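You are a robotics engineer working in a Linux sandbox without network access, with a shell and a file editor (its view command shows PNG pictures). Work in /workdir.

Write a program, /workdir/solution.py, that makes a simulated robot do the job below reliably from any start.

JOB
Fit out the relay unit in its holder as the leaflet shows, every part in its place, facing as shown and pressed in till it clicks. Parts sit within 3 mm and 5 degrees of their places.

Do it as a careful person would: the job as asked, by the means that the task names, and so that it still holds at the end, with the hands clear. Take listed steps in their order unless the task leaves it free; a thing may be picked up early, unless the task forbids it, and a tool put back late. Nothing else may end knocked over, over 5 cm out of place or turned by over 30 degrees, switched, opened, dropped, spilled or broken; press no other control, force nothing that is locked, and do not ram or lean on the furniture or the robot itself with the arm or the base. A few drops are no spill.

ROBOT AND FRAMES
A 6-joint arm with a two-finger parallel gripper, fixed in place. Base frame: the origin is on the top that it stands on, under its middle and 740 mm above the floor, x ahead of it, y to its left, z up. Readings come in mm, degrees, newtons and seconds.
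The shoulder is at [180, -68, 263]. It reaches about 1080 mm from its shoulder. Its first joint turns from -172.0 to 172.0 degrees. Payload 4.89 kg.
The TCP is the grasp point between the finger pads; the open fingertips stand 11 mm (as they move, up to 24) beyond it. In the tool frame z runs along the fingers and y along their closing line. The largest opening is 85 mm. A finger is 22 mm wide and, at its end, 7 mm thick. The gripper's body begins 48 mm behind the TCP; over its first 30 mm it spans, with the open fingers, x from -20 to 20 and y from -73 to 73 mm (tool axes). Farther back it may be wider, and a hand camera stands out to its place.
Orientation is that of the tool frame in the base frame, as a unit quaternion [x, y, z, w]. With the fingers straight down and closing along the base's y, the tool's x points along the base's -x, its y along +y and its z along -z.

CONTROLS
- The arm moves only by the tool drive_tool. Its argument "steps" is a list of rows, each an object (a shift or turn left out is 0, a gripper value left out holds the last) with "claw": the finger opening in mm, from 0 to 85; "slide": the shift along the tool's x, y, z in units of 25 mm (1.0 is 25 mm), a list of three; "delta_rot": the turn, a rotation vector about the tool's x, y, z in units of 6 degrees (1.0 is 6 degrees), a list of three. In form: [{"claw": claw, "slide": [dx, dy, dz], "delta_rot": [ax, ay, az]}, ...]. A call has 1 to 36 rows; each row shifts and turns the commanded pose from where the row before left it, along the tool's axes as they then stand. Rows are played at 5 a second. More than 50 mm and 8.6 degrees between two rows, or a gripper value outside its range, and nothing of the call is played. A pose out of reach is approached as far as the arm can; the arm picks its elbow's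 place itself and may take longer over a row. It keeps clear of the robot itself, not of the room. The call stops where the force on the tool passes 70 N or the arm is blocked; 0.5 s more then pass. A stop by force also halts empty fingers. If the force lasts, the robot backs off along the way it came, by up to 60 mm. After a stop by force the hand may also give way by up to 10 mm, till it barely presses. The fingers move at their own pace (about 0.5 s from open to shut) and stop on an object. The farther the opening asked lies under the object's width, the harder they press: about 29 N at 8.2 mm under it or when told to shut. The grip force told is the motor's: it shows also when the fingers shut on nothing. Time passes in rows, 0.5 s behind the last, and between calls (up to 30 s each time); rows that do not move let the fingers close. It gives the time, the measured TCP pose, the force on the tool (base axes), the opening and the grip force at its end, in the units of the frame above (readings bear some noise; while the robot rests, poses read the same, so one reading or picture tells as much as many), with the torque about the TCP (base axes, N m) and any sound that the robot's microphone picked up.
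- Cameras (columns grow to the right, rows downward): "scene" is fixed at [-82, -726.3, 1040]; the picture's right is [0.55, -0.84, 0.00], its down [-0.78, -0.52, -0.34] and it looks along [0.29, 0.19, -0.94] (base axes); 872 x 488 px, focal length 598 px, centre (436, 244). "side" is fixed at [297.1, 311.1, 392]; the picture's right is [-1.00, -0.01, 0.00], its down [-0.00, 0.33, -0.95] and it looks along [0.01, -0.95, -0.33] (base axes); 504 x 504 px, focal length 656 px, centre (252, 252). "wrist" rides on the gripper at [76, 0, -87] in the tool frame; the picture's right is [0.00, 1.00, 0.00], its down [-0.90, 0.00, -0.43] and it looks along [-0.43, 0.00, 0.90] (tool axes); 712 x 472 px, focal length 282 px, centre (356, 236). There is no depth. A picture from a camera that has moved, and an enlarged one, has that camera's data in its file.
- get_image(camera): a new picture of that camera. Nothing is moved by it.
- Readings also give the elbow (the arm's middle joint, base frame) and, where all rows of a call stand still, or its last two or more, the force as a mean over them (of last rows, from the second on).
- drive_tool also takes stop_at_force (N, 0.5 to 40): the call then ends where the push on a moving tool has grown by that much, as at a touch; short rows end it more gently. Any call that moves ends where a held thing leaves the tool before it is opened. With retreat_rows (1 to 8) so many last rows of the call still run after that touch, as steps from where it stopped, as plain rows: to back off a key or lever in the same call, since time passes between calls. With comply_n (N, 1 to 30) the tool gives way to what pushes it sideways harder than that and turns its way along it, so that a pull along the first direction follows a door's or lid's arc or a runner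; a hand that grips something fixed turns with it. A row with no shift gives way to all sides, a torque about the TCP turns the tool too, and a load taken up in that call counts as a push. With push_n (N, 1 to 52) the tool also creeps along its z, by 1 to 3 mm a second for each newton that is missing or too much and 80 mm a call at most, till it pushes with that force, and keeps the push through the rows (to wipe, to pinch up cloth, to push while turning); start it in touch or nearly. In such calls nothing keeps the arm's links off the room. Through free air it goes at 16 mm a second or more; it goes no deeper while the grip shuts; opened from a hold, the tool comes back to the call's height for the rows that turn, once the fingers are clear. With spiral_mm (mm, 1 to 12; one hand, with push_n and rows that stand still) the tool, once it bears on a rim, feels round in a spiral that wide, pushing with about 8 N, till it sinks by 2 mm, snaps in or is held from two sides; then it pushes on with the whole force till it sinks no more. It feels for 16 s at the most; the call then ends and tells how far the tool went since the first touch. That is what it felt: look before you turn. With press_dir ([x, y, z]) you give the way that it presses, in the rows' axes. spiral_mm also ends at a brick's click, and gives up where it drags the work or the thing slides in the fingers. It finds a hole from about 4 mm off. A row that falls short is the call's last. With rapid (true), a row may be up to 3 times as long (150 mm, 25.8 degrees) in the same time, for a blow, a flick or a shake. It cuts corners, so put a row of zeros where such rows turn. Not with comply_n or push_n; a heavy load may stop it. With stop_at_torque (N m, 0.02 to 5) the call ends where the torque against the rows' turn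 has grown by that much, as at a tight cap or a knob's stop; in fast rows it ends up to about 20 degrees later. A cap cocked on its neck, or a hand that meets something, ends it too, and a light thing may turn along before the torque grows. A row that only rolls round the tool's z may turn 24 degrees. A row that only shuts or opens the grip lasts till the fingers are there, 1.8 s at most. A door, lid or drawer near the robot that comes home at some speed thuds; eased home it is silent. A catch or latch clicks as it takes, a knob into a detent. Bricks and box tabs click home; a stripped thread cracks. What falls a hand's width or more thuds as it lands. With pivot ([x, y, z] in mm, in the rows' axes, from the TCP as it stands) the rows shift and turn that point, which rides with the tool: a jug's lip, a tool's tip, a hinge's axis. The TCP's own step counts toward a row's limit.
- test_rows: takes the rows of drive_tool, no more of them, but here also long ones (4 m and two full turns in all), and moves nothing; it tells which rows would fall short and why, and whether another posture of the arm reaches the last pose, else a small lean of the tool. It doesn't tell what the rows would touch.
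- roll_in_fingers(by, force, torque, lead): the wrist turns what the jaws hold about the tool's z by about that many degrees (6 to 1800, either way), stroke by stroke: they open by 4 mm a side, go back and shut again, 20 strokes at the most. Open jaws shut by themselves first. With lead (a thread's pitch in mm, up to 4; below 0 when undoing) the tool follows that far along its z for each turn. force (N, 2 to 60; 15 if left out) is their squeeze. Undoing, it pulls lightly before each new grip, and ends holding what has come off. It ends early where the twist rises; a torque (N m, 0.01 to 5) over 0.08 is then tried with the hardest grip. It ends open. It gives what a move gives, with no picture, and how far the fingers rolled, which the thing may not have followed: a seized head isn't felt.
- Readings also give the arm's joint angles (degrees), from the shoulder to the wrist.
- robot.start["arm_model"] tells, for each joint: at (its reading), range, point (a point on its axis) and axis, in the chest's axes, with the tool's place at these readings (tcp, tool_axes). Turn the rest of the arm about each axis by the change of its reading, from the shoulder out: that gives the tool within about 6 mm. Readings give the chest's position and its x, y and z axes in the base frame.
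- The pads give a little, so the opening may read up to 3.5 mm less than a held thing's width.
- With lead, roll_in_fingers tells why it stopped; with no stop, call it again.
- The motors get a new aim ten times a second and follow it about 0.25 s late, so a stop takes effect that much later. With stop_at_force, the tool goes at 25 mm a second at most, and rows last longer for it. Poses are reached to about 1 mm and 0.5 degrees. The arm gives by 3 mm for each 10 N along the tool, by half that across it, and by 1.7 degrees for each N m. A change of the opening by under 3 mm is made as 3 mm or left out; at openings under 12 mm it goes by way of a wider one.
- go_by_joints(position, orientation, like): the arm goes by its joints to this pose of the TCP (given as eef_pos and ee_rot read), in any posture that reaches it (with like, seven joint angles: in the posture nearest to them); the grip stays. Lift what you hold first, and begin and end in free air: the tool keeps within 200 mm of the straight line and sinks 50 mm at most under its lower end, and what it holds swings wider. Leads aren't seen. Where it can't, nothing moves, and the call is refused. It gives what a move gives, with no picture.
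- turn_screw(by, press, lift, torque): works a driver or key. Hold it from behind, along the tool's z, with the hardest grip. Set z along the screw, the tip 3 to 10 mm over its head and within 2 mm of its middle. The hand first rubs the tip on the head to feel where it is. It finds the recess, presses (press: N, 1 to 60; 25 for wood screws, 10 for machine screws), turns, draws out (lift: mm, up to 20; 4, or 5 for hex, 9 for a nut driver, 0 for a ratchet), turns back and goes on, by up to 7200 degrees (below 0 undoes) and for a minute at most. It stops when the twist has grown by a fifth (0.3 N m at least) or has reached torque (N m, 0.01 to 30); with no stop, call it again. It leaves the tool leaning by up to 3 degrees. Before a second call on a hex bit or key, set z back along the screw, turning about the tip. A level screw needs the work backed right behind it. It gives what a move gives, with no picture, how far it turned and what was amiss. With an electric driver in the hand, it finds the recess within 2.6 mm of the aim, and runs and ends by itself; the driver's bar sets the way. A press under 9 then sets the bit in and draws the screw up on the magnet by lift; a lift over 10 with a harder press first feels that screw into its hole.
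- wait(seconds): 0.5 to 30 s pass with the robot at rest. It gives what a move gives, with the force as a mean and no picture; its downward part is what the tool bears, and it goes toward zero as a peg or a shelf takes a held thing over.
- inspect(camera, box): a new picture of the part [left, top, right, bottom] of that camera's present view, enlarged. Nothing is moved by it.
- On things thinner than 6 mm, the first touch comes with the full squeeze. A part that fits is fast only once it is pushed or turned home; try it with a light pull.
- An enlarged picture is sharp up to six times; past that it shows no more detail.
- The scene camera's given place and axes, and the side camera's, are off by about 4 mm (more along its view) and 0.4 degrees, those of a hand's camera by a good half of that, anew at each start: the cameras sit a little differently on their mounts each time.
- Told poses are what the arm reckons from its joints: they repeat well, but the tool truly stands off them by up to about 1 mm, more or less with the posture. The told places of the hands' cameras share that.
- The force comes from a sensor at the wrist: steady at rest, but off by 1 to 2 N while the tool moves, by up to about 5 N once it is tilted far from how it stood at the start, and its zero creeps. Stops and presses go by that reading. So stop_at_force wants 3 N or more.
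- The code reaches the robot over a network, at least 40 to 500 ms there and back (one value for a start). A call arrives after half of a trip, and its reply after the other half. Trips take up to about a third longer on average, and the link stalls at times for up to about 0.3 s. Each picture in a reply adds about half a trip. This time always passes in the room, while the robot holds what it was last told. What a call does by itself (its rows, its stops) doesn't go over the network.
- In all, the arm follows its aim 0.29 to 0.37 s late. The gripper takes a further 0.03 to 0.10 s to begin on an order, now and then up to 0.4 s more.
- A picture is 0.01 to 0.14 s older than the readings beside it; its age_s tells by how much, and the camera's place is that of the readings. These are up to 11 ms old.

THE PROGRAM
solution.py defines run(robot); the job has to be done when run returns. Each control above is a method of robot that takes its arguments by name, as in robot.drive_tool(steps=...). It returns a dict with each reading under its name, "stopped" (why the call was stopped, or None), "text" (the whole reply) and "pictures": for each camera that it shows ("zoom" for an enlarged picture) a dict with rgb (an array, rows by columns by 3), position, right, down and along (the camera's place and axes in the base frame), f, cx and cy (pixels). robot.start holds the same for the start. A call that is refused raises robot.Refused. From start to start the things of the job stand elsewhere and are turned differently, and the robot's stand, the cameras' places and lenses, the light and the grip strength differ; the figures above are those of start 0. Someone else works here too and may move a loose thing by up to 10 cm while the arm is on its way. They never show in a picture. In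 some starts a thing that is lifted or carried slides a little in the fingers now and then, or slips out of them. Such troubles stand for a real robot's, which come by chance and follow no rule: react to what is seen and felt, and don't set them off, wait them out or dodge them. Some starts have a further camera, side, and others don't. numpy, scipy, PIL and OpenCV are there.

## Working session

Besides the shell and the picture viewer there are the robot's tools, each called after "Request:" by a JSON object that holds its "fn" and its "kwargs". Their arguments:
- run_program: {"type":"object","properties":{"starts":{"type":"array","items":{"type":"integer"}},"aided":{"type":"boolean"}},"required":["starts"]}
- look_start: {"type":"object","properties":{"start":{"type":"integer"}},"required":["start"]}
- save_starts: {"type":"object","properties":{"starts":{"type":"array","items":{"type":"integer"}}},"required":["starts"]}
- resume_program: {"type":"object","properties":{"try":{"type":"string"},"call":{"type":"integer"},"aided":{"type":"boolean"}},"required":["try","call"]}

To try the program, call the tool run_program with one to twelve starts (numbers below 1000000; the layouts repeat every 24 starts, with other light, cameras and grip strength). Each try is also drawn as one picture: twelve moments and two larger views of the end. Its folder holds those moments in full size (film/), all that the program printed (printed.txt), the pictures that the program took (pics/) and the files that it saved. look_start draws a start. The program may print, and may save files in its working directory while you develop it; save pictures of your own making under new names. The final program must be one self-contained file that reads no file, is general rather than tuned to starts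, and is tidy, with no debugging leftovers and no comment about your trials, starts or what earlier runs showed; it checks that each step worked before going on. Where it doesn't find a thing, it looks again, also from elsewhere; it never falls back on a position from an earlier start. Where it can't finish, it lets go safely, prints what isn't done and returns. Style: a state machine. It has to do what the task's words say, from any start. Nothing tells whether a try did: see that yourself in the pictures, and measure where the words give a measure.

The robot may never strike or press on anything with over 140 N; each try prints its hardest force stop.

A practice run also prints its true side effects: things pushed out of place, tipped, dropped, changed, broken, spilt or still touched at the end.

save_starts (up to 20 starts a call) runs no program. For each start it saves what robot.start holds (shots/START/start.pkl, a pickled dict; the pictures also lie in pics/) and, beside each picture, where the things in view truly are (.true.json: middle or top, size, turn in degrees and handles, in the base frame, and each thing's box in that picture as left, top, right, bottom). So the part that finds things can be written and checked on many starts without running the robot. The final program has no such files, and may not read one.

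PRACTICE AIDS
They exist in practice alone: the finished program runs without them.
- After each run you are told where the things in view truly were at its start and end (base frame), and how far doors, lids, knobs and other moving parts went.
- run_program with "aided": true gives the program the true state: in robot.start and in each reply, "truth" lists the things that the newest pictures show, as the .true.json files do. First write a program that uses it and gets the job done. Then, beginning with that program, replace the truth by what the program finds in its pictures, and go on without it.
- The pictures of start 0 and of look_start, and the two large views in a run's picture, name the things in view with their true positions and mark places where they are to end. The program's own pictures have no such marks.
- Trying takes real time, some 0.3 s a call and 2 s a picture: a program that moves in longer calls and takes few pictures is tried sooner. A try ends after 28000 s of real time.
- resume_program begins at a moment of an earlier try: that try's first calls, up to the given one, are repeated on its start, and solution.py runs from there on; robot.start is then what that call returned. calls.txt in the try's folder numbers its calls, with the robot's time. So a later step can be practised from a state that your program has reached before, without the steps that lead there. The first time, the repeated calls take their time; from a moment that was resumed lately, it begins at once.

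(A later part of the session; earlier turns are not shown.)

```bash
cd /workdir; cat src/d_arm.py src/e_plan.py
```

```text
# --------------------------------------------------------------------------------------
# The arm
# --------------------------------------------------------------------------------------

ROW_SHIFT, ROW_TURN, ROWS_A_CALL = 25.0, 6.0, 36
STILL = {"slide": [0.0, 0.0, 0.0]}
FINGERS_DOWN = np.diag([-1.0, 1.0, -1.0])


class Trouble(Exception):
    """Something went otherwise than meant; the state machine decides what follows."""


def tool_axes(yaw, pitch=0.0):
    """Fingers down, the camera on the side opposite to the heading yaw, and raised by pitch."""
    return turn((0, 0, yaw)) @ FINGERS_DOWN @ turn((0, pitch, 0))


def viewpoint(target, yaw, pitch, distance):
    """The tool pose from which the hand camera sees the target, clear of the fingers."""
    axes = tool_axes(yaw, pitch) @ CAMERA_ON_TOOL[:3, :3]
    sight = axes @ turn((14, 0, 0))[:, 2]
    return pose(np.asarray(target) - distance * sight, axes) @ inverse(CAMERA_ON_TOOL)


def row_between(start, end):
    step = inverse(start) @ end
    return {"slide": (step[:3, 3] / ROW_SHIFT).tolist(), "delta_rot": (turn_of(step) / ROW_TURN).tolist()}


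def rows_along(poses):
    return [row_between(a, b) for a, b in zip(poses, poses[1:])]


class Links:
    """The arm's measures, from its model: enough to tell its posture for a pose of the tool."""

    def __init__(self, start):
        model = start["arm_model"]
        points, axes = np.array(model["point"]), unit(model["axis"])
        across = axes[1]
        flat = points - np.outer(points @ across, across)
        self.shoulder = carry(pose(start["chest position"], np.array(start["chest axes"]).T), points[0])
        self.upper, self.lower = np.linalg.norm(flat[3] - flat[1]), np.linalg.norm(flat[4] - flat[3])
        self.aside = (np.array(model["tcp"]) - points[0]) @ across
        self.wrist = abs((points[6] - points[4]) @ axes[5])
        self.hand = (np.array(model["tcp"]) - points[5]) @ axes[6]

    def centre(self, place):
        return place[:3, 3] - self.hand * place[:3, 2]

    def swung(self, place, angle):
        return pose(self.shoulder) @ flat_pose(0, 0, 0, angle) @ pose(-self.shoulder) @ place

    def swing(self, point):
        """The first joint's angle that brings the arm's plane to the point."""
        offset = point - self.shoulder
        return heading(offset) - np.degrees(np.arcsin(min(1.0, self.aside / np.hypot(*offset[:2]))))

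    def posture(self, place):
        """The elbow's bend and the last joint's angle, and the middles of the two wrist joints."""
        centre = self.centre(place)
        across = turn((0, 0, self.swing(centre) + 90))[:, 0]
        inward = unit(np.cross(across, place[:3, 2]))
        joint = centre + self.wrist * inward
        span = np.linalg.norm(joint - self.aside * across - self.shoulder)
        bend = (span ** 2 - self.upper ** 2 - self.lower ** 2) / (2 * self.upper * self.lower)
        twist = heading((inward @ place[:3, 0], -inward @ place[:3, 1]))
        return np.degrees(np.arccos(np.clip(bend, -1, 1))), twist, centre, joint

    def strain(self, place):
        """Zero for an easy pose, more towards the arm's limits, and infinite beyond them."""
        bend, twist, centre, joint = self.posture(place)
        if not 12 < bend < 158 or abs(twist) > 168 or min(centre[2], joint[2]) < 105:
            return np.inf
        return max(0.0, 28 - bend) / 8 + max(0.0, bend - 148) / 5

    def path(self, start, end, step=45.0, turn_step=8.0):
        """Poses from start to end that swing round the shoulder and never wind up the wrist."""
        def split(place):
            centre = self.centre(place)
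            offset, swing = centre - self.shoulder, self.swing(centre)
            yaw = swing - wrapped(swing - heading(place[:3, 1]) + 90)
            tilt = turn_of(tool_axes(yaw).T @ place[:3, :3])
            return np.r_[heading(offset), np.hypot(*offset[:2]), place[2, 3], yaw, tilt]

        def join(values):
            bearing, radius, height, yaw, *tilt = values
            axes = tool_axes(yaw) @ turn(tilt)
            x, y, _ = self.shoulder + turn((0, 0, bearing)) @ (radius, 0, 0) + self.hand * axes[:, 2]
            return pose((x, y, height), axes)

        ends = split(start), split(end)
        fine = [join(values) for values in np.linspace(*ends, 9)]
        length, angle = 8 * np.max([apart(a, b) for a, b in zip(fine, fine[1:])], axis=0)
        return [join(values) for values in np.linspace(*ends, 2 + int(max(length / step, angle / turn_step)))]


class Arm:
    """The robot, with poses in the frame in which the hand camera's places are told."""

    def __init__(self, robot):
        self.robot, self.links = robot, Links(robot.start)
        picture = robot.start["pictures"]["wrist"]
        self.lens = picture["f"], np.array([picture["cx"], picture["cy"]]), np.array(picture["rgb"].shape[1::-1])
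        self.mount, self.cast, self.clicks, self.idle_force = np.eye(4), None, 0, 0.0
        self.offsets = [self.tool_of(picture)[:3, 3] - robot.start["eef_pos"]]
        self.note(robot.start)

    @staticmethod
    def tool_of(picture):
        return camera_pose(picture) @ inverse(CAMERA_ON_TOOL)

    def note(self, reply):
        self.reply, self.opening = reply, reply["opening"]
        self.clicks += any(sound in str(reply.get("heard")) for sound in ("snap", "click"))
        self.place = pose(reply["eef_pos"] + np.mean(self.offsets, axis=0),
                          Rotation.from_quat(reply["ee_rot"]).as_matrix())
        return reply

    @property
    def knocked(self):
        """Whether the last move ran into something."""
        return any(words in str(self.reply["stopped"]) for words in ("passed its limit", "blocked"))

    def drive(self, rows, **options):
        """Plays the rows; tells whether all of them were played."""
        for first in range(0, len(rows), ROWS_A_CALL):
            reply = self.note(self.robot.drive_tool(steps=rows[first:first + ROWS_A_CALL], **options))
            if reply["stopped"] or "out of reach" in reply["text"]:
                return False
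        return True

    def move(self, *stations, opening=None, step=45.0, **options):
        """Goes by way of the stations; tells whether the last one was reached."""
        rows = []
        for start, end in zip((self.place, *stations), stations):
            if max(apart(start, end)) > 0.01:
                rows += rows_along(self.links.path(start, end, step)) + [STILL]
        if opening is not None:
            rows[:1] = [dict(*rows[:1], claw=float(opening))]
        played = self.drive(rows, **options)
        if played and not self.is_at(stations[-1], 2.5):
            played = self.drive(rows_along(self.links.path(self.place, stations[-1], step)) + [STILL], **options)
        return played and self.is_at(stations[-1], 4.0)

    def is_at(self, target, within):
        distance, angle = apart(self.place, target)
        return distance < within and angle < 0.8 * within

    def way(self, stations):
        """A few poses along the way through the stations."""
        poses = [self.place]
        for station in stations:
            poses += self.links.path(poses[-1], station, 90.0, 30.0)[1:]
        return poses

    def can_go(self, poses):
        """Asks whether the arm can pass these poses without meeting itself."""
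        try:
            return not self.robot.test_rows(steps=rows_along(poses)).get("would fall short")
        except self.robot.Refused:
            return False

    def settle(self, target, within=0.5):
        """Takes out what is left between the tool and the target."""
        for _ in range(2):
            if self.is_at(target, within) or not self.move(target):
                break

    def grip(self, opening):
        self.drive([{"claw": float(opening)}, STILL, STILL])

    def touch(self, target, force, step=1.2):
        """Goes gently from free air towards the target; tells whether it met something."""
        self.idle_force = self.reply["force"][2]
        self.move(target, step=step, stop_at_force=force)
        return bool(self.reply["stopped"])

    def push(self, force, rows=(STILL,) * 5, **options):
        """Presses straight down through the rows."""
        self.drive(list(rows), push_n=float(np.clip(force + self.idle_force, 1, 52)), press_dir=(-self.place[2, :3]).tolist(), **options)

    def look(self, points=None, blockers=()):
        """A picture from the hand camera, enlarged so that it just holds the points."""
        focal, centre, size = self.lens
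        if points is None:
            reply = self.robot.get_image(camera="wrist")
        else:
            local = carry(inverse(self.place @ CAMERA_ON_TOOL @ self.mount), points)
            pixels = np.clip(local[:, :2] / np.maximum(local[:, 2:], 1.0) * focal + centre, 0, size)
            low, high = pixels.min(axis=0), pixels.max(axis=0)
            half = size / 2 * np.clip(np.max((high - low) / size), 1 / 6, 1.0)
            middle = np.clip((low + high) / 2, half, size - half)
            box = [int(round(side)) for side in np.r_[middle - half, middle + half]]
            reply = self.robot.inspect(camera="wrist", box=box)
        picture = reply["pictures"]["wrist" if points is None else "zoom"]
        self.place = self.tool_of(picture)
        self.offsets.append(self.place[:3, 3] - self.reply["eef_pos"])
        hand = self.place, hand_shape(round(self.opening))
        return View(picture, self.mount, self.cast, [hand, *blockers])


# --------------------------------------------------------------------------------------
# What is known of the bench, and choosing grasps and views on it
# --------------------------------------------------------------------------------------

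CLEAR_HEIGHT = 60.0
LEAST_PITCH, MOST_PITCH = -33, 64

# Room for the hand, ample or tight: the jaws' play round a part, the margins to the side and
# below, and the cost of making do with it.
ROOMS = (9.0, 2, 2.0, 0.0), (5.0, 1, 0.9, 4.0)


class Part:
    def __init__(self, kind, place):
        self.kind, self.place, self.facing_known = kind, place, not kind.rack

    @property
    def body(self):
        return self.place, self.kind.shape

    @property
    def middle(self):
        return carry(self.place, self.kind.shape.middle)

    @property
    def stands(self):
        return self.place[2, 2] > 0.95


def pitch_of(axes):
    return np.degrees(np.arctan2(axes[2, 0], -axes[2, 2]))


def opened(width, play):
    return round(max(width + play, 13.0))


def underside(axes, *openings):
    """Points on the hand's lower side, from the TCP, as high up as things on the bench reach."""
    found = []
    for opening in openings:
        shape = hand_shape(round(opening))
        found += [shape.points[np.minimum(shape.left @ axes[2], shape.right @ axes[2]) < -0.2],
                  shape.spots[shape.facing @ axes[2] < -0.2]]
    points = np.concatenate(found) @ axes.T
    return points[points[:, 2] < points[:, 2].min() + CLEAR_HEIGHT].astype(np.float32)


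class Hold:
    """The jaws at one turn round a part: the tool's axes and the places that it may have, in the
    part's frame, so that the pads lie on the part's body and on nothing else of it."""

    def __init__(self, shape, axis, box, side, angle):
        closing = side * np.eye(3)[axis]
        middle, half = box.mean(axis=1), np.diff(box, axis=1)[:, 0] / 2
        pointing = turn(closing * angle) @ np.eye(3)[axis - 1]
        self.axes, self.width = np.c_[np.cross(closing, pointing), closing, pointing], 2 * half[axis]
        face = np.insert(np.mgrid[-7:8, -7:8].reshape(2, -1).T / 7.5, axis, 0, axis=1) * half @ self.axes
        points = (shape.points - middle) @ self.axes
        proud = points[np.abs(points[:, 1]) > half[axis] + 0.7]
        places, costs = [], []
        for offset in range(-12, 13, 3):
            stop = proud[np.abs(proud[:, 0] - offset) < 12, 2].min(initial=np.inf) - 1.8
            depths = np.arange(min(face[:, 2].max() + 1, points[:, 2].min() + 18.5, stop), face[:, 2].min(), -0.75)
            covered = (np.abs(face[:, 0] - offset) < 10.5) & (face[:, 2] < depths[:, None] - 0.5)
            for depth, area in zip(depths, covered.mean(axis=1) * 4 * np.prod(half) / half[axis]):
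                if area > 8:
                    places.append(middle + self.axes @ (offset, 0, depth - fingertip(self.width)))
                    costs.append(self.width / 10 + 100 / area + abs(offset) / 15)
        self.places, self.costs = np.reshape(places, (-1, 3)), np.array(costs)


@lru_cache(maxsize=None)
def holds_of(kind):
    holds = [Hold(kind.shape, axis, box, side, angle)
             for (axis, box), side, angle in product(kind.grips, (1, -1), range(0, 360, 5)) if np.ptp(box[axis]) < 70]
    return [hold for hold in holds if len(hold.costs)]


class Move:
    """Taking a part with the tool at 'tool' in its frame, and putting it at the goal."""

    def __init__(self, tool, width, goal, openings, last):
        self.tool, self.width, self.goal, self.last = tool, width, goal, last
        self.pick_opening, self.release_opening = openings


class Bench:
    """The places of the board, the trays, the leaflet, the fuse stand and the loose parts."""

    def __init__(self, links, board, trays, leaflet, fitted):
        self.links, self.board, self.trays, self.leaflet = links, board, trays, leaflet
        self.fitted, self.parts, self.stands, self.bare_spot = fitted, [], [], None

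    def loose(self, kind):
        return [part for part in self.parts if part.kind is kind]

    def missing(self, kind):
        return sum(step.kind is kind for step in STEPS if step not in self.fitted) - len(self.loose(kind))

    def bodies(self, but=None):
        seated = [(self.board @ step.seat, step.kind.shape) for step in self.fitted]
        return seated + [part.body for part in self.parts if part is not but]

    def is_free(self, kind, place):
        """Whether a part can be at this place: not sunk into the table, the board or another part."""
        gaps = (gap((place, kind.shape), body) for body in [(self.board, BOARD_SLAB), *self.bodies()])
        return lowest(place, kind.shape) > -3.5 and all(room > -2.5 for room in gaps)

    def search_spots(self, first, staggered):
        """Points on the table from over which the whole bench shows; the nearest to 'first' lead."""
        columns, rows = (range(-480, 481, 240), (0, -250)) if staggered else (range(-360, 361, 240), (110, -130))
        spots = [tray[:3, 3] for tray in self.trays] + list(carry(self.board, list(product(columns, rows, [0]))))
        if first is not None:
            spots = sorted([first, *spots], key=lambda spot: np.linalg.norm(spot - first))
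        return [spot * (1, 1, 0) for spot in spots]

    def relief(self, but=None):
        fixed = [(self.board, BOARD_BODY), (self.leaflet, LEAFLET)] + [(tray, TRAY) for tray in self.trays]
        return Relief(self.board[:3, 3], fixed + [(stand, FUSE_STAND) for stand in self.stands] + self.bodies(but))

    def spares_leaflet(self, tool):
        """Whether the wrist and the upper hand keep off the leaflet; the relief answers for the fingers."""
        back, (stand,) = inverse(self.leaflet), LEAFLET.solids
        hand, wrist = carry(back @ tool, hand_shape(WIDEST // 2).points[::4]), carry(back, self.links.posture(tool)[2:])
        return stand.depth(hand[hand[:, 2] > 40]).max() < 0 and stand.depth(wrist).max() < -60

    def strain(self, tool):
        """What it costs to have the tool there; infinite if the arm can't, or would meet the leaflet."""
        return self.links.strain(tool) if self.spares_leaflet(tool) else np.inf

    def effort(self, tool):
        """What it costs to work with the tool there, and to come down to there from above."""
        if not LEAST_PITCH < pitch_of(tool) < MOST_PITCH or abs(tool[2, 1]) > 0.55:
            return np.inf
        lean = abs(pitch_of(tool)) / 20 + 5 * abs(tool[2, 1]) + max(0.0, tool[:3, 0] @ self.board[:3, 1])
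        return lean + max(self.strain(tool), self.strain(shifted(tool, CLEAR_HEIGHT * UP)))

    def vantages(self, target, distance, pitch=25, side=0, unlike=()):
        """Tool poses from which the camera sees the target, the best first. side turns the camera's
        place round the target, from the board's front; unlike are views to differ from."""
        ways = []
        for swerve, lean in product(range(-150, 181, 30), range(-45, 46, 10)):
            tool = viewpoint(target, heading(self.board[:3, 1]) + side + swerve, lean, distance)
            sight = unit((tool @ CAMERA_ON_TOOL)[:3, 3] - target)
            sameness = sum(max(0.0, sight @ unit(view.eye - target) - 0.88) for view in unlike)
            ways.append((abs(swerve) / 35 + abs(pitch - lean) / 15 + 60 * sameness + self.strain(tool), tool))
        return [tool for cost, tool in sorted(ways, key=lambda way: way[0]) if np.isfinite(cost)]


class Planner:
    """Finds the cheapest chain of moves that brings a part to its seat, by way of the given halts."""

    A_MOVE = 6.0

    def __init__(self, bench, part, seat, halts=()):
        self.bench, self.part, self.places = bench, part, [part.place, seat, *halts]
        self.holds, self.relief = holds_of(part.kind), bench.relief(part)
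        self.reliefs = [self.relief.widened(side) for _, side, _, _ in ROOMS]
        self.owners = np.concatenate([np.full(len(hold.costs), k) for k, hold in enumerate(self.holds)])
        self.spots = np.concatenate([hold.places for hold in self.holds])
        self.own_costs = self.A_MOVE + np.concatenate([hold.costs for hold in self.holds])
        table = [np.concatenate([self.rate(place, hold, place is seat) for hold in self.holds], axis=1) for place in self.places]
        self.costs, self.plays = np.moveaxis(table, 1, 0)

    def rate(self, place, hold, seated):
        """The cost of each of the hold's grasps on the part at this place, and the jaws' play there."""
        costs, plays = result = np.full((2, len(hold.costs)), np.inf, np.float32)
        axes, spots = place[:3, :3] @ hold.axes, carry(place, hold.places).astype(np.float32)
        effort = self.bench.effort(pose(spots[hold.costs.argmin()], axes))
        if seated:
            effort += max(0.0, abs(pitch_of(axes)) - 30) / 4 + (0 if abs(axes[2, 1]) < 0.1 else np.inf)
        for relief, (play, _, below, cost) in zip(self.reliefs, ROOMS) if np.isfinite(effort) else ():
            play = min(play, 6.0) if seated else play
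            fitting = np.isinf(costs) & (relief.headroom(spots, underside(axes, hold.width, opened(hold.width, play))) > below)
            costs[fitting], plays[fitting] = effort + cost, play
        return result

    def first_moves(self):
        """The first move of the best chain; after that, those of the next best, at other turns of the jaws."""
        while True:
            left = np.full(len(self.places), np.inf)
            for _ in range(5):
                left[:2] = np.inf, 0
                onward = self.costs + left[:, None]
                totals = self.costs + self.own_costs + onward.min(axis=0)
                left = totals.min(axis=1)
            if np.isinf(left[0]):
                return
            grasp = totals[0].argmin()
            hold, goal = self.holds[self.owners[grasp]], onward[:, grasp].argmin()
            openings = [opened(hold.width, play) for play in self.plays[[0, goal], grasp]]
            _say('plan', round(left[0], 1), len(self.places))  # dev
            yield Move(pose(self.spots[grasp], hold.axes), hold.width, self.places[goal], openings, goal == 1)
            self.costs[0, self.owners == self.owners[grasp]] = np.inf

    def drags(self):
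        """For a part that the jaws can't get round: the tool's pose with the shut fingers on the
        part, and the shift that draws it to where they can; the best first."""
        part, ways = self.part, []
        for yaw, length in product(range(0, 360, 30), (9, 18, 30)):
            way = np.outer(np.arange(3, length + 1, 3), turn((0, 0, yaw))[:, 0])
            if self.relief.headroom(way, carry(part.place, part.kind.shape.points)).min() > -2:
                cost = min((self.rate(shifted(part.place, way[-1]), hold, False)[0] + hold.costs).min() for hold in self.holds)
                ways.append((min(cost, 50) - length / 10, way))
        own = Relief(part.middle, [part.body])
        for _, way in sorted(ways, key=lambda way: way[0]):
            tools = []
            for yaw, pitch, aside in product(range(0, 360, 15), range(-30, 31, 15), (0, 1, 2)):
                points, spot = underside(tool_axes(yaw, pitch), 0), part.middle + aside * way[0]
                tip = points[points[:, 2] < points[:, 2].min() + 0.3].mean(axis=0)
                tool = pose((*spot[:2], own.at(spot)) - tip, tool_axes(yaw, pitch))
                if self.reliefs[-1].headroom(tool[:3, 3] + np.r_[0 * way[:1], way], points).min() > 0.3:
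                    tools.append((aside + self.bench.effort(tool) + self.bench.effort(shifted(tool, way[-1])), tool))
            yield from ((tool, way[-1]) for cost, tool in sorted(tools, key=lambda option: option[0])[:3] if np.isfinite(cost))
```

```bash
cd /workdir; cat main.py
```

```text
# --------------------------------------------------------------------------------------
# The job
# --------------------------------------------------------------------------------------

SEEN, SEEN_AFAR, SURELY_SEEN = 0.45, 0.5, 0.58
PUSHES = (15, 25, 35, 45)
SIDES = (0, -70, 70)
TRIES_A_STEP, TRIES_A_GRASP = 36, 3
KINDS = sorted(dict.fromkeys(step.kind for step in STEPS), key=lambda kind: -kind.shape.radius)


class State(Enum):
    FIND_UNIT = auto()
    STAND_BACK = auto()
    OVERVIEW = auto()
    MEASURE = auto()
    SURVEY = auto()
    CHOOSE = auto()
    SEARCH = auto()
    READ_RATING = auto()
    FIND_ROOM = auto()
    DRAG = auto()
    APPROACH = auto()
    GRASP = auto()
    CARRY = auto()
    SET_DOWN = auto()
    ALIGN = auto()
    PRESS = auto()
    RELEASE = auto()
    TAMP = auto()
    RECOVER = auto()
    LEAVE = auto()
    END = auto()


# Where to go on after trouble in a state; from all others it is RECOVER.
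AFTER_TROUBLE = {State.FIND_UNIT: State.STAND_BACK, State.STAND_BACK: State.FIND_UNIT,
                 State.OVERVIEW: State.FIND_UNIT, State.MEASURE: State.OVERVIEW,
                 State.SURVEY: State.SURVEY, State.SEARCH: State.SURVEY, State.LEAVE: State.END}


def surround(place, shape, margin):
    """Points round the shape, for framing a picture."""
    corners = carry(place, shape.corners)
    return np.concatenate([corners + margin * np.array([x, y, 0]) for x, y in rectangle(2, 2)])


def square(middle, side):
    return middle + np.c_[rectangle(side, side), np.zeros(4)]


class Job:
    """The state machine. Each state is the method of that name, and returns the next state."""

    def __init__(self, robot):
        self.robot, self.arm = robot, Arm(robot)
        self.fitted, self.tries, self.patience, self.clicks = [], 0, 0, 0
        self.rough_board = self.bench = None
        self.part = self.seat = self.move = self.in_hand = self.gripped = self.last_seen = None

    def run(self):
        state = State.FIND_UNIT
        while state is not State.END:
            _say('>>', state.name, STEPS[min(len(self.fitted), len(STEPS) - 1)].name)  # dev
            try:
                state = getattr(self, state.name.lower())()
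            except (Trouble, self.robot.Refused) as trouble:
                print(f"Trouble in {state.name}: {trouble}")
                self.tries += 1
                state = AFTER_TROUBLE.get(state, State.RECOVER)
            if self.tries >= TRIES_A_STEP and state is not State.END:
                state = State.LEAVE
        if len(self.fitted) < len(STEPS):
            print("Not done:", ", ".join(f"{step.kind.name} at {step.name}" for step in STEPS[len(self.fitted):]))

    @property
    def step(self):
        return STEPS[len(self.fitted)]

    @property
    def attempt(self):
        """0, 1 or 2, as the tries for the step run out."""
        return min(2, 3 * self.tries // TRIES_A_STEP)

    # ---- Moving and looking ----

    def raised(self, tool, level=CLEAR_HEIGHT):
        """The tool pose, lifted till the hand and its load are above the level."""
        bottom = lowest(tool, hand_shape(round(self.arm.opening)))
        if self.in_hand is not None:
            bottom = min(bottom, lowest(tool @ self.in_hand, self.part.kind.shape))
        return shifted(tool, UP * max(0.0, level - bottom))

    def route(self, target):
        return self.raised(self.arm.place), self.raised(target), target

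    def passable(self, *stations):
        poses = self.arm.way(stations)
        return all(map(self.bench.spares_leaflet, poses[1:])) and self.arm.can_go(poses)

    def go(self, *stations, **options):
        if not self.arm.move(*stations, **options):
            self.tries += TRIES_A_STEP // 3 * self.arm.knocked
            raise Trouble(self.arm.reply["stopped"] or "the arm fell short")

    def look(self, points):
        view = self.arm.look(points, self.bench.bodies(but=self.part))
        _tag(bench=_dump(self.bench), step=self.step.name, opening=self.arm.opening, mount=self.arm.mount, cast=self.arm.cast, in_hand=self.in_hand, board=self.bench.board, place=self.part and self.part.place)  # dev
        return view

    def see(self, points, distance, **wishes):
        """Goes to where the camera sees the points, and takes a picture of them."""
        for tool in self.bench.vantages(points.mean(axis=0), distance, **wishes)[:12]:
            if self.passable(*self.route(tool)):
                self.go(*self.route(tool))
                return self.look(points)
        raise Trouble("no way to a viewpoint")

    # ---- Finding things ----

    def find_unit(self):
        """Seeks the board from afar, with the fixed camera and the hand's."""
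        table = pose(self.arm.links.shoulder * (1, 1, 0))
        views = View(self.robot.get_image(camera="scene")["pictures"]["scene"]), self.arm.look()
        score, self.rough_board = best_first(Sweep([view], table, (950, 950), 6, 140).best(BOARD_AFAR, np.eye(4), 1)[0]
                                             for view in views)[0]
        _say('afar', score, _short(self.rough_board))  # dev
        if score < SEEN_AFAR:
            raise Trouble("the relay unit isn't to be seen")
        return State.OVERVIEW

    def stand_back(self):
        """Warily draws the hand up and in, and turns it, which changes what both cameras see."""
        arm = self.arm
        self.tries += TRIES_A_STEP // 6
        outward = (arm.place[:3, 3] - arm.links.shoulder) * (1, 1, 0)
        spot = arm.place[:3, 3] - unit(outward) * np.clip(np.linalg.norm(outward) - 400, 0, 120)
        spot[2] = min(spot[2] + 100, 520)
        for swerve in (70, -140, 0):
            tool = pose(spot, tool_axes(heading(arm.place[:3, 1]) - 90 + swerve, 15))
            if arm.can_go(arm.way([tool])):
                arm.move(tool, opening=12, stop_at_force=15)
                break
        return State.FIND_UNIT

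    def overview(self):
        """Goes high over the board, and finds the trays and the leaflet from there."""
        arm, board = self.arm, self.rough_board
        above = viewpoint(board[:3, 3], heading(board[:3, 1]), 15 - 10 * (self.tries % 3), 550)
        swing = arm.links.swing(above[:3, 3]) - arm.links.swing(arm.place[:3, 3])
        high = shifted(arm.place, UP * max(0.0, 320 - arm.place[2, 3]))
        for share in (0, 0.2, 0.35, 0.5, 0.75):
            if arm.can_go(arm.way((arm.links.swung(high, share * swing), above))):
                self.go(arm.links.swung(high, share * swing), above, opening=12)
                break
        view = arm.look()
        _tag(tag='over')  # dev
        score, board = Sweep([view], board, (80, 80), 3, 140).best(BOARD_AFAR, np.eye(4), 1)[0]
        scores, trays = zip(*Sweep([view], board, (450, 250), 6, 170).best(TRAY_AFAR, np.eye(4), 2, (-90, 90)))
        _say('board', score, 'trays', scores)  # dev
        if min(score, *scores) < SEEN_AFAR:
            raise Trouble("the relay unit and both trays don't show")
        arm.cast = view.cast = colour_cast(view, trays)
        view.blockers += [(board, BOARD_BODY)] + [(tray, TRAY_AFAR) for tray in trays]
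        _, leaflet = Sweep([view], board @ pose((0, 190, 0)), (200, 90), 4, 220).best(LEAFLET_FOOT, np.eye(4), 1, (-30, 30))[0]
        _say('leaflet', _short(inverse(board) @ leaflet))  # dev
        self.bench = Bench(arm.links, board, trays, leaflet, self.fitted)
        return State.MEASURE

    def measure(self):
        """Looks at the board from several sides, for its exact place and the camera's."""
        bench, views = self.bench, []
        for along, side, pitch, distance in ((0, 0, 25, 260), (-50, 0, -5, 160), (50, -90, -12, 170),
                                             (-40, -90, 20, 170), (0, -140, 15, 200)):
            tool = viewpoint(carry(bench.board, (along, 0, 25)), heading(bench.board[:3, 1]) + side, pitch, distance)
            if self.passable(*self.route(tool)):
                self.go(*self.route(tool))
                views.append(self.look(surround(bench.board, BOARD, 6)))
        if len(views) < 3:
            raise Trouble("too few views of the board")
        board, mount = calibrate(views, bench.board)
        _say('board', _short(board), 'mount', _short(mount), 'cast', self.arm.cast, len(views), support(views, BOARD, board))  # dev
        if support(views, BOARD, board) < 0.5:
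            raise Trouble("the sockets don't show clearly")
        bench.board, self.arm.mount = board, mount
        return State.SURVEY

    def survey(self):
        """Looks at each tray from nearer, and notes its place and what stands in it."""
        bench, sweeps = self.bench, []
        self.part, bench.parts = None, []
        for tray in sorted(bench.trays, key=lambda tray: -np.linalg.norm(tray[:2, 3])):
            view = self.see(carry(tray, TRAY.corners * (1.05, 1.05, 3)), 400, side=SIDES[self.attempt])
            _, tray = pinpoint([view], TRAY_AFAR, tray, 18, 6)
            sweeps.append(Sweep([view], flat_pose(*tray[:2, 3], 0, heading(tray[:3, 0])), (105, 130), 2, 75))
            _say('tray', _short(tray))  # dev
        bench.trays = [sweep.centre for sweep in sweeps]
        for kind in KINDS:
            for score, place in self.sightings(sweeps, kind, [shifted(kind.upright, TRAY_FLOOR * UP)]):
                in_full_view = any(sweep.views[0].shows(carry(place, kind.shape.corners)).all() for sweep in sweeps)
                if score > SEEN_AFAR and in_full_view and bench.missing(kind) and bench.is_free(kind, place):
                    bench.parts.append(Part(kind, kind.handiest(place, bench.board)))
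                    _say('found', kind.name, round(score, 2), _short(bench.parts[-1].place))  # dev
        stands = [pinpoint(sweep.views, FUSE_STAND, sweep.best(FUSE_STAND, pose(TRAY_FLOOR * UP), 1)[0][1], 9) for sweep in sweeps]
        _say('stand', [round(score, 2) for score, _ in stands])  # dev
        bench.stands = [stand for score, stand in stands if score > SEEN]
        return State.CHOOSE

    def sightings(self, sweeps, kind, rests):
        """The (merit, place) at which the sweeps' pictures may show a part of this kind, the best first."""
        roughs = best_first((score, rough, sweep) for sweep, rest in product(sweeps, rests)
                            for score, rough in sweep.best(kind.shape, rest, 4) if score > 0.3 and self.bench.is_free(kind, rough))
        return best_first(pinpoint(sweep.views, kind.shape, rough, 9, spins=(0, 180)) for _, rough, sweep in roughs[:12])

    def search(self):
        """Looks for a part of the kind that is due: where it was last, then farther off."""
        kind, examined, self.part = self.step.kind, [], None
        for spot in self.bench.search_spots(self.last_seen, self.attempt == 1):
            with suppress(Trouble):
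                for middle in self.scan(kind, spot):
                    if all(np.linalg.norm((middle - other)[:2]) > 15 for other in examined):
                        examined.append(middle)
                        if self.examine(kind, middle):
                            return State.CHOOSE
        self.tries += TRIES_A_STEP // 3
        raise Trouble(f"no {kind.name} is to be seen")

    def scan(self, kind, spot):
        """Looks at the bench round a spot; returns the points at which the part may lie, the likeliest first."""
        view = self.see(square(spot, 280), 380, pitch=15, side=SIDES[self.attempt])
        _tag(tag='search')  # dev
        floors = [TRAY_FLOOR] + [SOCKET_RIM] * bool(np.linalg.norm(spot - self.bench.board[:3, 3]) < 260)
        rests = [shifted(rest, floor * UP) for floor in floors for rest in [kind.upright, *kind.rests]]
        found = self.sightings([Sweep([view], pose(spot), (180, 180), 2, 80)], kind, rests)
        _say('search', [(round(m, 2), carry(p, kind.shape.middle).round()) for m, p in found if m > 0.3])  # dev
        return [carry(place, kind.shape.middle) for score, place in found if score > 0.3]

    def examine(self, kind, near):
        """Looks at a spot from three sides, and notes the part if it lies there."""
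        views, points = [], square(near, 2 * kind.shape.radius + 40)
        for pitch, side in ((11, 0), (-15, -60), (-15, 60)):
            views.append(self.see(points, 170 + kind.shape.radius, pitch=pitch, side=side, unlike=views))
            _tag(tag='close', near=near)  # dev
        score, place = locate(views, kind, near)
        _say('close', round(score, 2), _short(place), place[2, :3], lowest(place, kind.shape))  # dev
        if score > SEEN and self.bench.is_free(kind, place):
            self.bench.parts.append(Part(kind, kind.handiest(place, self.bench.board)))
            return True
        return False

    def find_room(self):
        """Finds a bare stretch of the table in front of the board, on which to turn a part over."""
        patch = np.moveaxis(np.mgrid[-55:56:2.5, -55:56:2.5, 0:1], 0, -1)[:, :, 0]
        for along in (0, -80, 80):
            spot = self.bench.board @ pose((along, -170, 0))
            unevenness = clutter(self.see(carry(spot, square(np.zeros(3), 120)), 260), carry(spot, patch))
            _say('clutter', unevenness)  # dev
            if unevenness < 1.5:
                self.bench.bare_spot = spot
                return State.CHOOSE
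        raise Trouble("the table in front of the board isn't bare")

    def forget_part(self, near):
        self.bench.parts.remove(self.part)
        self.part, self.in_hand, self.last_seen = None, None, near

    # ---- Taking a part ----

    def choose(self):
        """Picks the part for the step that is due, and the next move for it."""
        bench, kind = self.bench, self.step.kind
        self.seat = bench.board @ self.step.seat
        if bench.missing(kind):
            return State.SEARCH
        self.tries += 1
        for self.part in sorted(bench.loose(kind), key=lambda part: (not part.stands, apart(part.place, bench.board)[0])):
            if not self.part.facing_known and self.part.place[2, 2] > -0.5:
                return State.READ_RATING
            if self.part.stands and self.plan(halts=()):
                return State.APPROACH
        if bench.bare_spot is None:
            return State.FIND_ROOM
        halts = [bench.bare_spot @ flat_pose(0, 0, 0, yaw) @ rest for rest in kind.rests for yaw in range(0, 360, 45)]
        return State.APPROACH if self.plan(halts) else State.DRAG

    def plan(self, halts):
        """Takes up the best move for the part that the arm can make, if there is any."""
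        for self.move in islice(Planner(self.bench, self.part, self.seat, halts).first_moves(), 12):
            start, end = self.part.place @ self.move.tool, self.move.goal @ self.move.tool
            if self.passable(*self.route(start), self.raised(start, 90), self.raised(end, 90), end):
                _say('grasp', self.part.kind.name, _short(self.part.place), 'pitch', round(pitch_of(start)), round(pitch_of(end)), 'yaw', round(heading(start[:3, 1]) - 90), 'w', self.move.width, 'z', _short(self.move.tool)[:3], 'last', self.move.last, 'goal up', self.move.goal[2, :3])  # dev
                return True
        return False

    def drag(self):
        """Draws a part that the jaws can't get round into the open, with the shut fingers on its top."""
        arm, part = self.arm, self.part
        for tool, shift in islice(Planner(self.bench, part, self.seat).drags(), 20):
            if self.passable(*self.route(tool), shifted(tool, shift)):
                _say('drag', _short(tool), round(pitch_of(tool)), shift)  # dev
                self.go(*self.route(shifted(tool, 10 * UP)), opening=0)
                if arm.touch(shifted(tool, -3 * UP), 3):
                    arm.push(4, [STILL] * 2 + rows_along(arm.links.path(arm.place, shifted(arm.place, shift), 3)))
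                arm.move(self.raised(arm.place))
                self.forget_part(part.middle + shift)
                return State.SEARCH
        self.forget_part(part.middle)
        self.tries += TRIES_A_STEP // 3
        raise Trouble(f"no way to get at the {part.kind.name}")

    def confirm(self, view):
        """Corrects the part's place by the picture; tells whether it was nearly right."""
        part, kind = self.part, self.part.kind
        _, place = pinpoint([view], kind.shape, part.place, 10, spins=(0,) if kind.rack else (0, 180))
        score, place = polish([view], kind.shape, place)
        place = kind.turned_like(place, part.place)
        _say('hover', round(score, 2), _short(inverse(part.place) @ place))  # dev
        if score < SEEN:
            self.forget_part(part.middle)
            raise Trouble(f"the {kind.name} isn't where it was")
        distance, angle = apart(part.place, place)
        part.place = place
        return distance < 4 and angle < 6

    def read_rating(self):
        """Looks at a fuse's top, as only the rating on it tells which way the fuse faces."""
        part = self.part
        wishes = {} if part.stands else {"pitch": -40, "side": heading(part.place[:3, 2]) - heading(-self.bench.board[:3, 1])}
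        views, side = [], 0
        while not side and len(views) < 3:
            views.append(self.see(surround(*part.body, 16), 160, unlike=views, **wishes))
            self.confirm(views[-1])
            side = nought_side(views[-1], part.place)
            _say('nought', side)  # dev
        if side < 0:
            part.place = part.place @ flat_pose(0, 0, 0, 180)
        part.facing_known = True
        return State.CHOOSE

    def approach(self):
        """Hovers over the part and makes sure of its place."""
        self.go(*self.route(self.raised(self.part.place @ self.move.tool)), opening=self.move.pick_opening)
        return State.GRASP if self.confirm(self.look(surround(*self.part.body, 16))) else State.CHOOSE

    def grasp(self):
        """Lowers the fingers round the part, checks that it is between them, and shuts them."""
        arm, part, shape = self.arm, self.part, self.part.kind.shape
        tool = part.place @ self.move.tool
        self.go(self.raised(tool), shifted(tool, 25 * UP))
        arm.move(tool, step=8, stop_at_force=8)
        view = self.look(surround(*part.body, 6))
        place = fit([view], shape, part.place, (1, 1, 0.2, 0.2, 0.2, 2), (1.0, 0.7, 0.5), pose(part.middle))
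        _say('at', round(merit([view], shape, place), 2), _short(inverse(part.place) @ place), 'tool off', _short(inverse(place @ self.move.tool) @ arm.place))  # dev
        if merit([view], shape, place) < 0.8 * SEEN or not arm.is_at(tool, 3.0):
            self.forget_part(part.middle)
            raise Trouble(f"the {part.kind.name} isn't between the fingers")
        part.place, in_hand = place, inverse(arm.place) @ place
        arm.grip(0)
        if not -3.6 < arm.opening - self.move.width < 1.5:
            arm.grip(self.move.pick_opening)
            self.forget_part(part.middle)
            raise Trouble(f"the grip on the {part.kind.name} is amiss")
        self.in_hand, self.gripped = in_hand, in_hand
        self.clicks, self.patience = arm.clicks, self.tries + TRIES_A_GRASP
        return State.CARRY

    def holds(self):
        return self.in_hand is not None and self.arm.opening > self.move.width - 3.6

    def check_grip(self):
        if not self.holds():
            raise Trouble(f"the {self.part.kind.name} slipped from the fingers")

    def carry(self):
        _mishap(self)  # dev
        self.go(*self.route(self.raised(self.move.goal @ inverse(self.in_hand))), step=30)
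        self.check_grip()
        return State.ALIGN if self.move.last else State.SET_DOWN

    def sight_in_hand(self, points):
        """Measures the part in the fingers, in a picture that shows the points too."""
        arm, shape = self.arm, self.part.kind.shape
        view = self.look(np.r_[surround(arm.place @ self.in_hand, shape, 8), points])
        share, place = find_in_hand(view, shape, arm.place, self.gripped)
        _say('held', round(share, 2), (carry(inverse(arm.place) @ place, shape.middle) - carry(self.gripped, shape.middle)).round(1), turn_of(inverse(arm.place) @ place @ inverse(self.gripped)).round(1))  # dev
        self.in_hand = inverse(arm.place) @ place
        view.blockers.append((place, shape))
        return view

    def let_go(self, place):
        """Opens the fingers, with the part at this place, and rises clear of it."""
        self.arm.grip(self.move.release_opening)
        self.part.place, self.in_hand = place, None
        self.arm.move(self.raised(self.arm.place, CLEAR_HEIGHT + 5))

    def lower_onto(self, place):
        """Lowers the part till it touches down at the place."""
        tool = place @ inverse(self.in_hand)
        self.arm.move(self.raised(tool), shifted(tool, 8 * UP), step=15)
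        self.arm.touch(shifted(tool, -UP), 3)

    def set_down(self):
        """Puts the part on the table, to take it anew with a better grasp."""
        self.sight_in_hand(np.empty((0, 3)))
        self.lower_onto(self.move.goal)
        self.check_grip()
        _say('down', _short(inverse(self.move.goal) @ self.arm.place @ self.in_hand))  # dev
        self.let_go(self.move.goal)
        return State.CHOOSE

    # ---- Fitting it ----

    def sight_socket(self):
        """Measures the part in the fingers and the board under it; returns the tool's pose that seats the part."""
        view = self.sight_in_hand(carry(self.seat, square(5 * UP, 75)))
        board = fit([view], BOARD, self.bench.board, (0.7, 0.7, 0.3, 0.05, 0.05, 0.2), (1.2, 0.8, 0.5), self.seat)
        _say('board', round(support([view], BOARD, board), 2), _short(inverse(self.seat) @ board @ self.step.seat))  # dev
        self.seat = board @ self.step.seat
        return self.seat @ inverse(self.in_hand)

    def align(self):
        """Brings the part's foot just over its socket."""
        tool = self.sight_socket()
        self.go(self.raised(tool), shifted(tool, (self.step.depth + 8) * UP), step=15)
        self.check_grip()
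        self.arm.settle(shifted(self.sight_socket(), (self.step.depth + 4) * UP))
        return State.PRESS

    def clicked(self):
        return self.arm.clicks > self.clicks

    def press(self):
        """Feels for the socket, then pushes harder by stages till the part clicks or slides in the fingers."""
        arm = self.arm
        tool = self.seat @ inverse(self.in_hand)
        arm.touch(shifted(tool, -UP), 4)
        _say('touch', _short(inverse(self.seat) @ arm.place @ self.in_hand))  # dev
        for force in PUSHES:
            if self.clicked() or arm.place[2, 3] < tool[2, 3] - 1.5:
                break
            self.check_grip()
            arm.push(force)
            _say('push', force, _short(inverse(self.seat) @ arm.place @ self.in_hand))  # dev
            if force > 20 and arm.place[2, 3] > tool[2, 3] + 4.5 and not self.clicked():
                arm.push(force, spiral_mm=4)
                print(self.step.name, 'spiral', _short(inverse(self.seat) @ arm.place @ self.in_hand))  # dev
                if arm.place[2, 3] > tool[2, 3] + 4.5 and not self.clicked():
                    raise Trouble(f"the {self.part.kind.name} didn't enter its socket")
        return State.RELEASE

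    def release(self):
        """Eases the push, lets go, and looks at how the part sits."""
        shape = self.part.kind.shape
        self.arm.push(2)
        self.let_go(self.seat)
        view = self.look(surround(self.seat, shape, 10))
        place = fit([view], shape, self.seat, (0.4, 0.4, 3, 1, 1, 1), (2, 1.5, 1.0, 0.7, 0.5))
        seen, (distance, angle) = support([view], shape, place) > SURELY_SEEN, apart(place, self.seat)
        _say('seated', round(support([view], shape, place), 2), _short(inverse(self.seat) @ place))  # dev
        if not seen and not self.clicked():
            self.forget_part(self.seat[:3, 3])
            raise Trouble(f"the {self.step.kind.name} doesn't stand in its socket")
        return self.step_done() if self.clicked() and not (seen and (distance > 2 or angle > 4)) else State.TAMP

    def tamp(self):
        """Presses on the part's top with the shut fingers, till it clicks."""
        arm, kind = self.arm, self.part.kind
        tool = pose(carry(self.seat, kind.top) + fingertip(0) * UP, tool_axes(heading(self.seat[:3, 1])))
        self.go(*self.route(self.raised(tool, CLEAR_HEIGHT + 5)), opening=0)
        arm.touch(shifted(tool, -UP), 4, step=3)
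        for force in PUSHES:
            arm.push(force)
            _say('tamp', force, arm.place[2, 3] - tool[2, 3])  # dev
            if self.clicked() and arm.place[2, 3] < tool[2, 3] + 1:
                break
        home = self.clicked() or abs(arm.place[2, 3] - tool[2, 3]) < 1
        arm.move(self.raised(arm.place, CLEAR_HEIGHT + 5))
        if not home:
            self.forget_part(self.seat[:3, 3])
            raise Trouble(f"the {kind.name} doesn't click in")
        return self.step_done()

    def step_done(self):
        self.forget_part(None)
        self.fitted.append(self.step)
        self.tries = 0
        return State.CHOOSE if len(self.fitted) < len(STEPS) else State.LEAVE

    # ---- When something has gone wrong, and the end ----

    def recover(self):
        """Goes on from what the hand now holds. A part that keeps giving trouble is put back and found anew."""
        if self.in_hand is not None:
            self.arm.grip(0)
            if self.clicked():
                return State.RELEASE
            if self.holds() and self.tries < self.patience:
                return State.CARRY
            if self.holds():
                self.put_back()
            self.forget_part((self.arm.place @ self.gripped)[:3, 3])
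        self.arm.move(self.raised(self.arm.place))
        return State.CHOOSE

    def put_back(self):
        """Lets go of the part: in its socket if it has clicked, else where it was taken from."""
        if not self.clicked():
            self.arm.move(self.raised(self.arm.place))
            self.lower_onto(self.part.place)
        self.let_go(self.part.place)

    def leave(self):
        """Empties the hand and takes it away."""
        if self.holds():
            self.put_back()
        self.arm.move(self.raised(self.arm.place, 150))
        return State.END


def run(robot):
    Job(robot).run()
```

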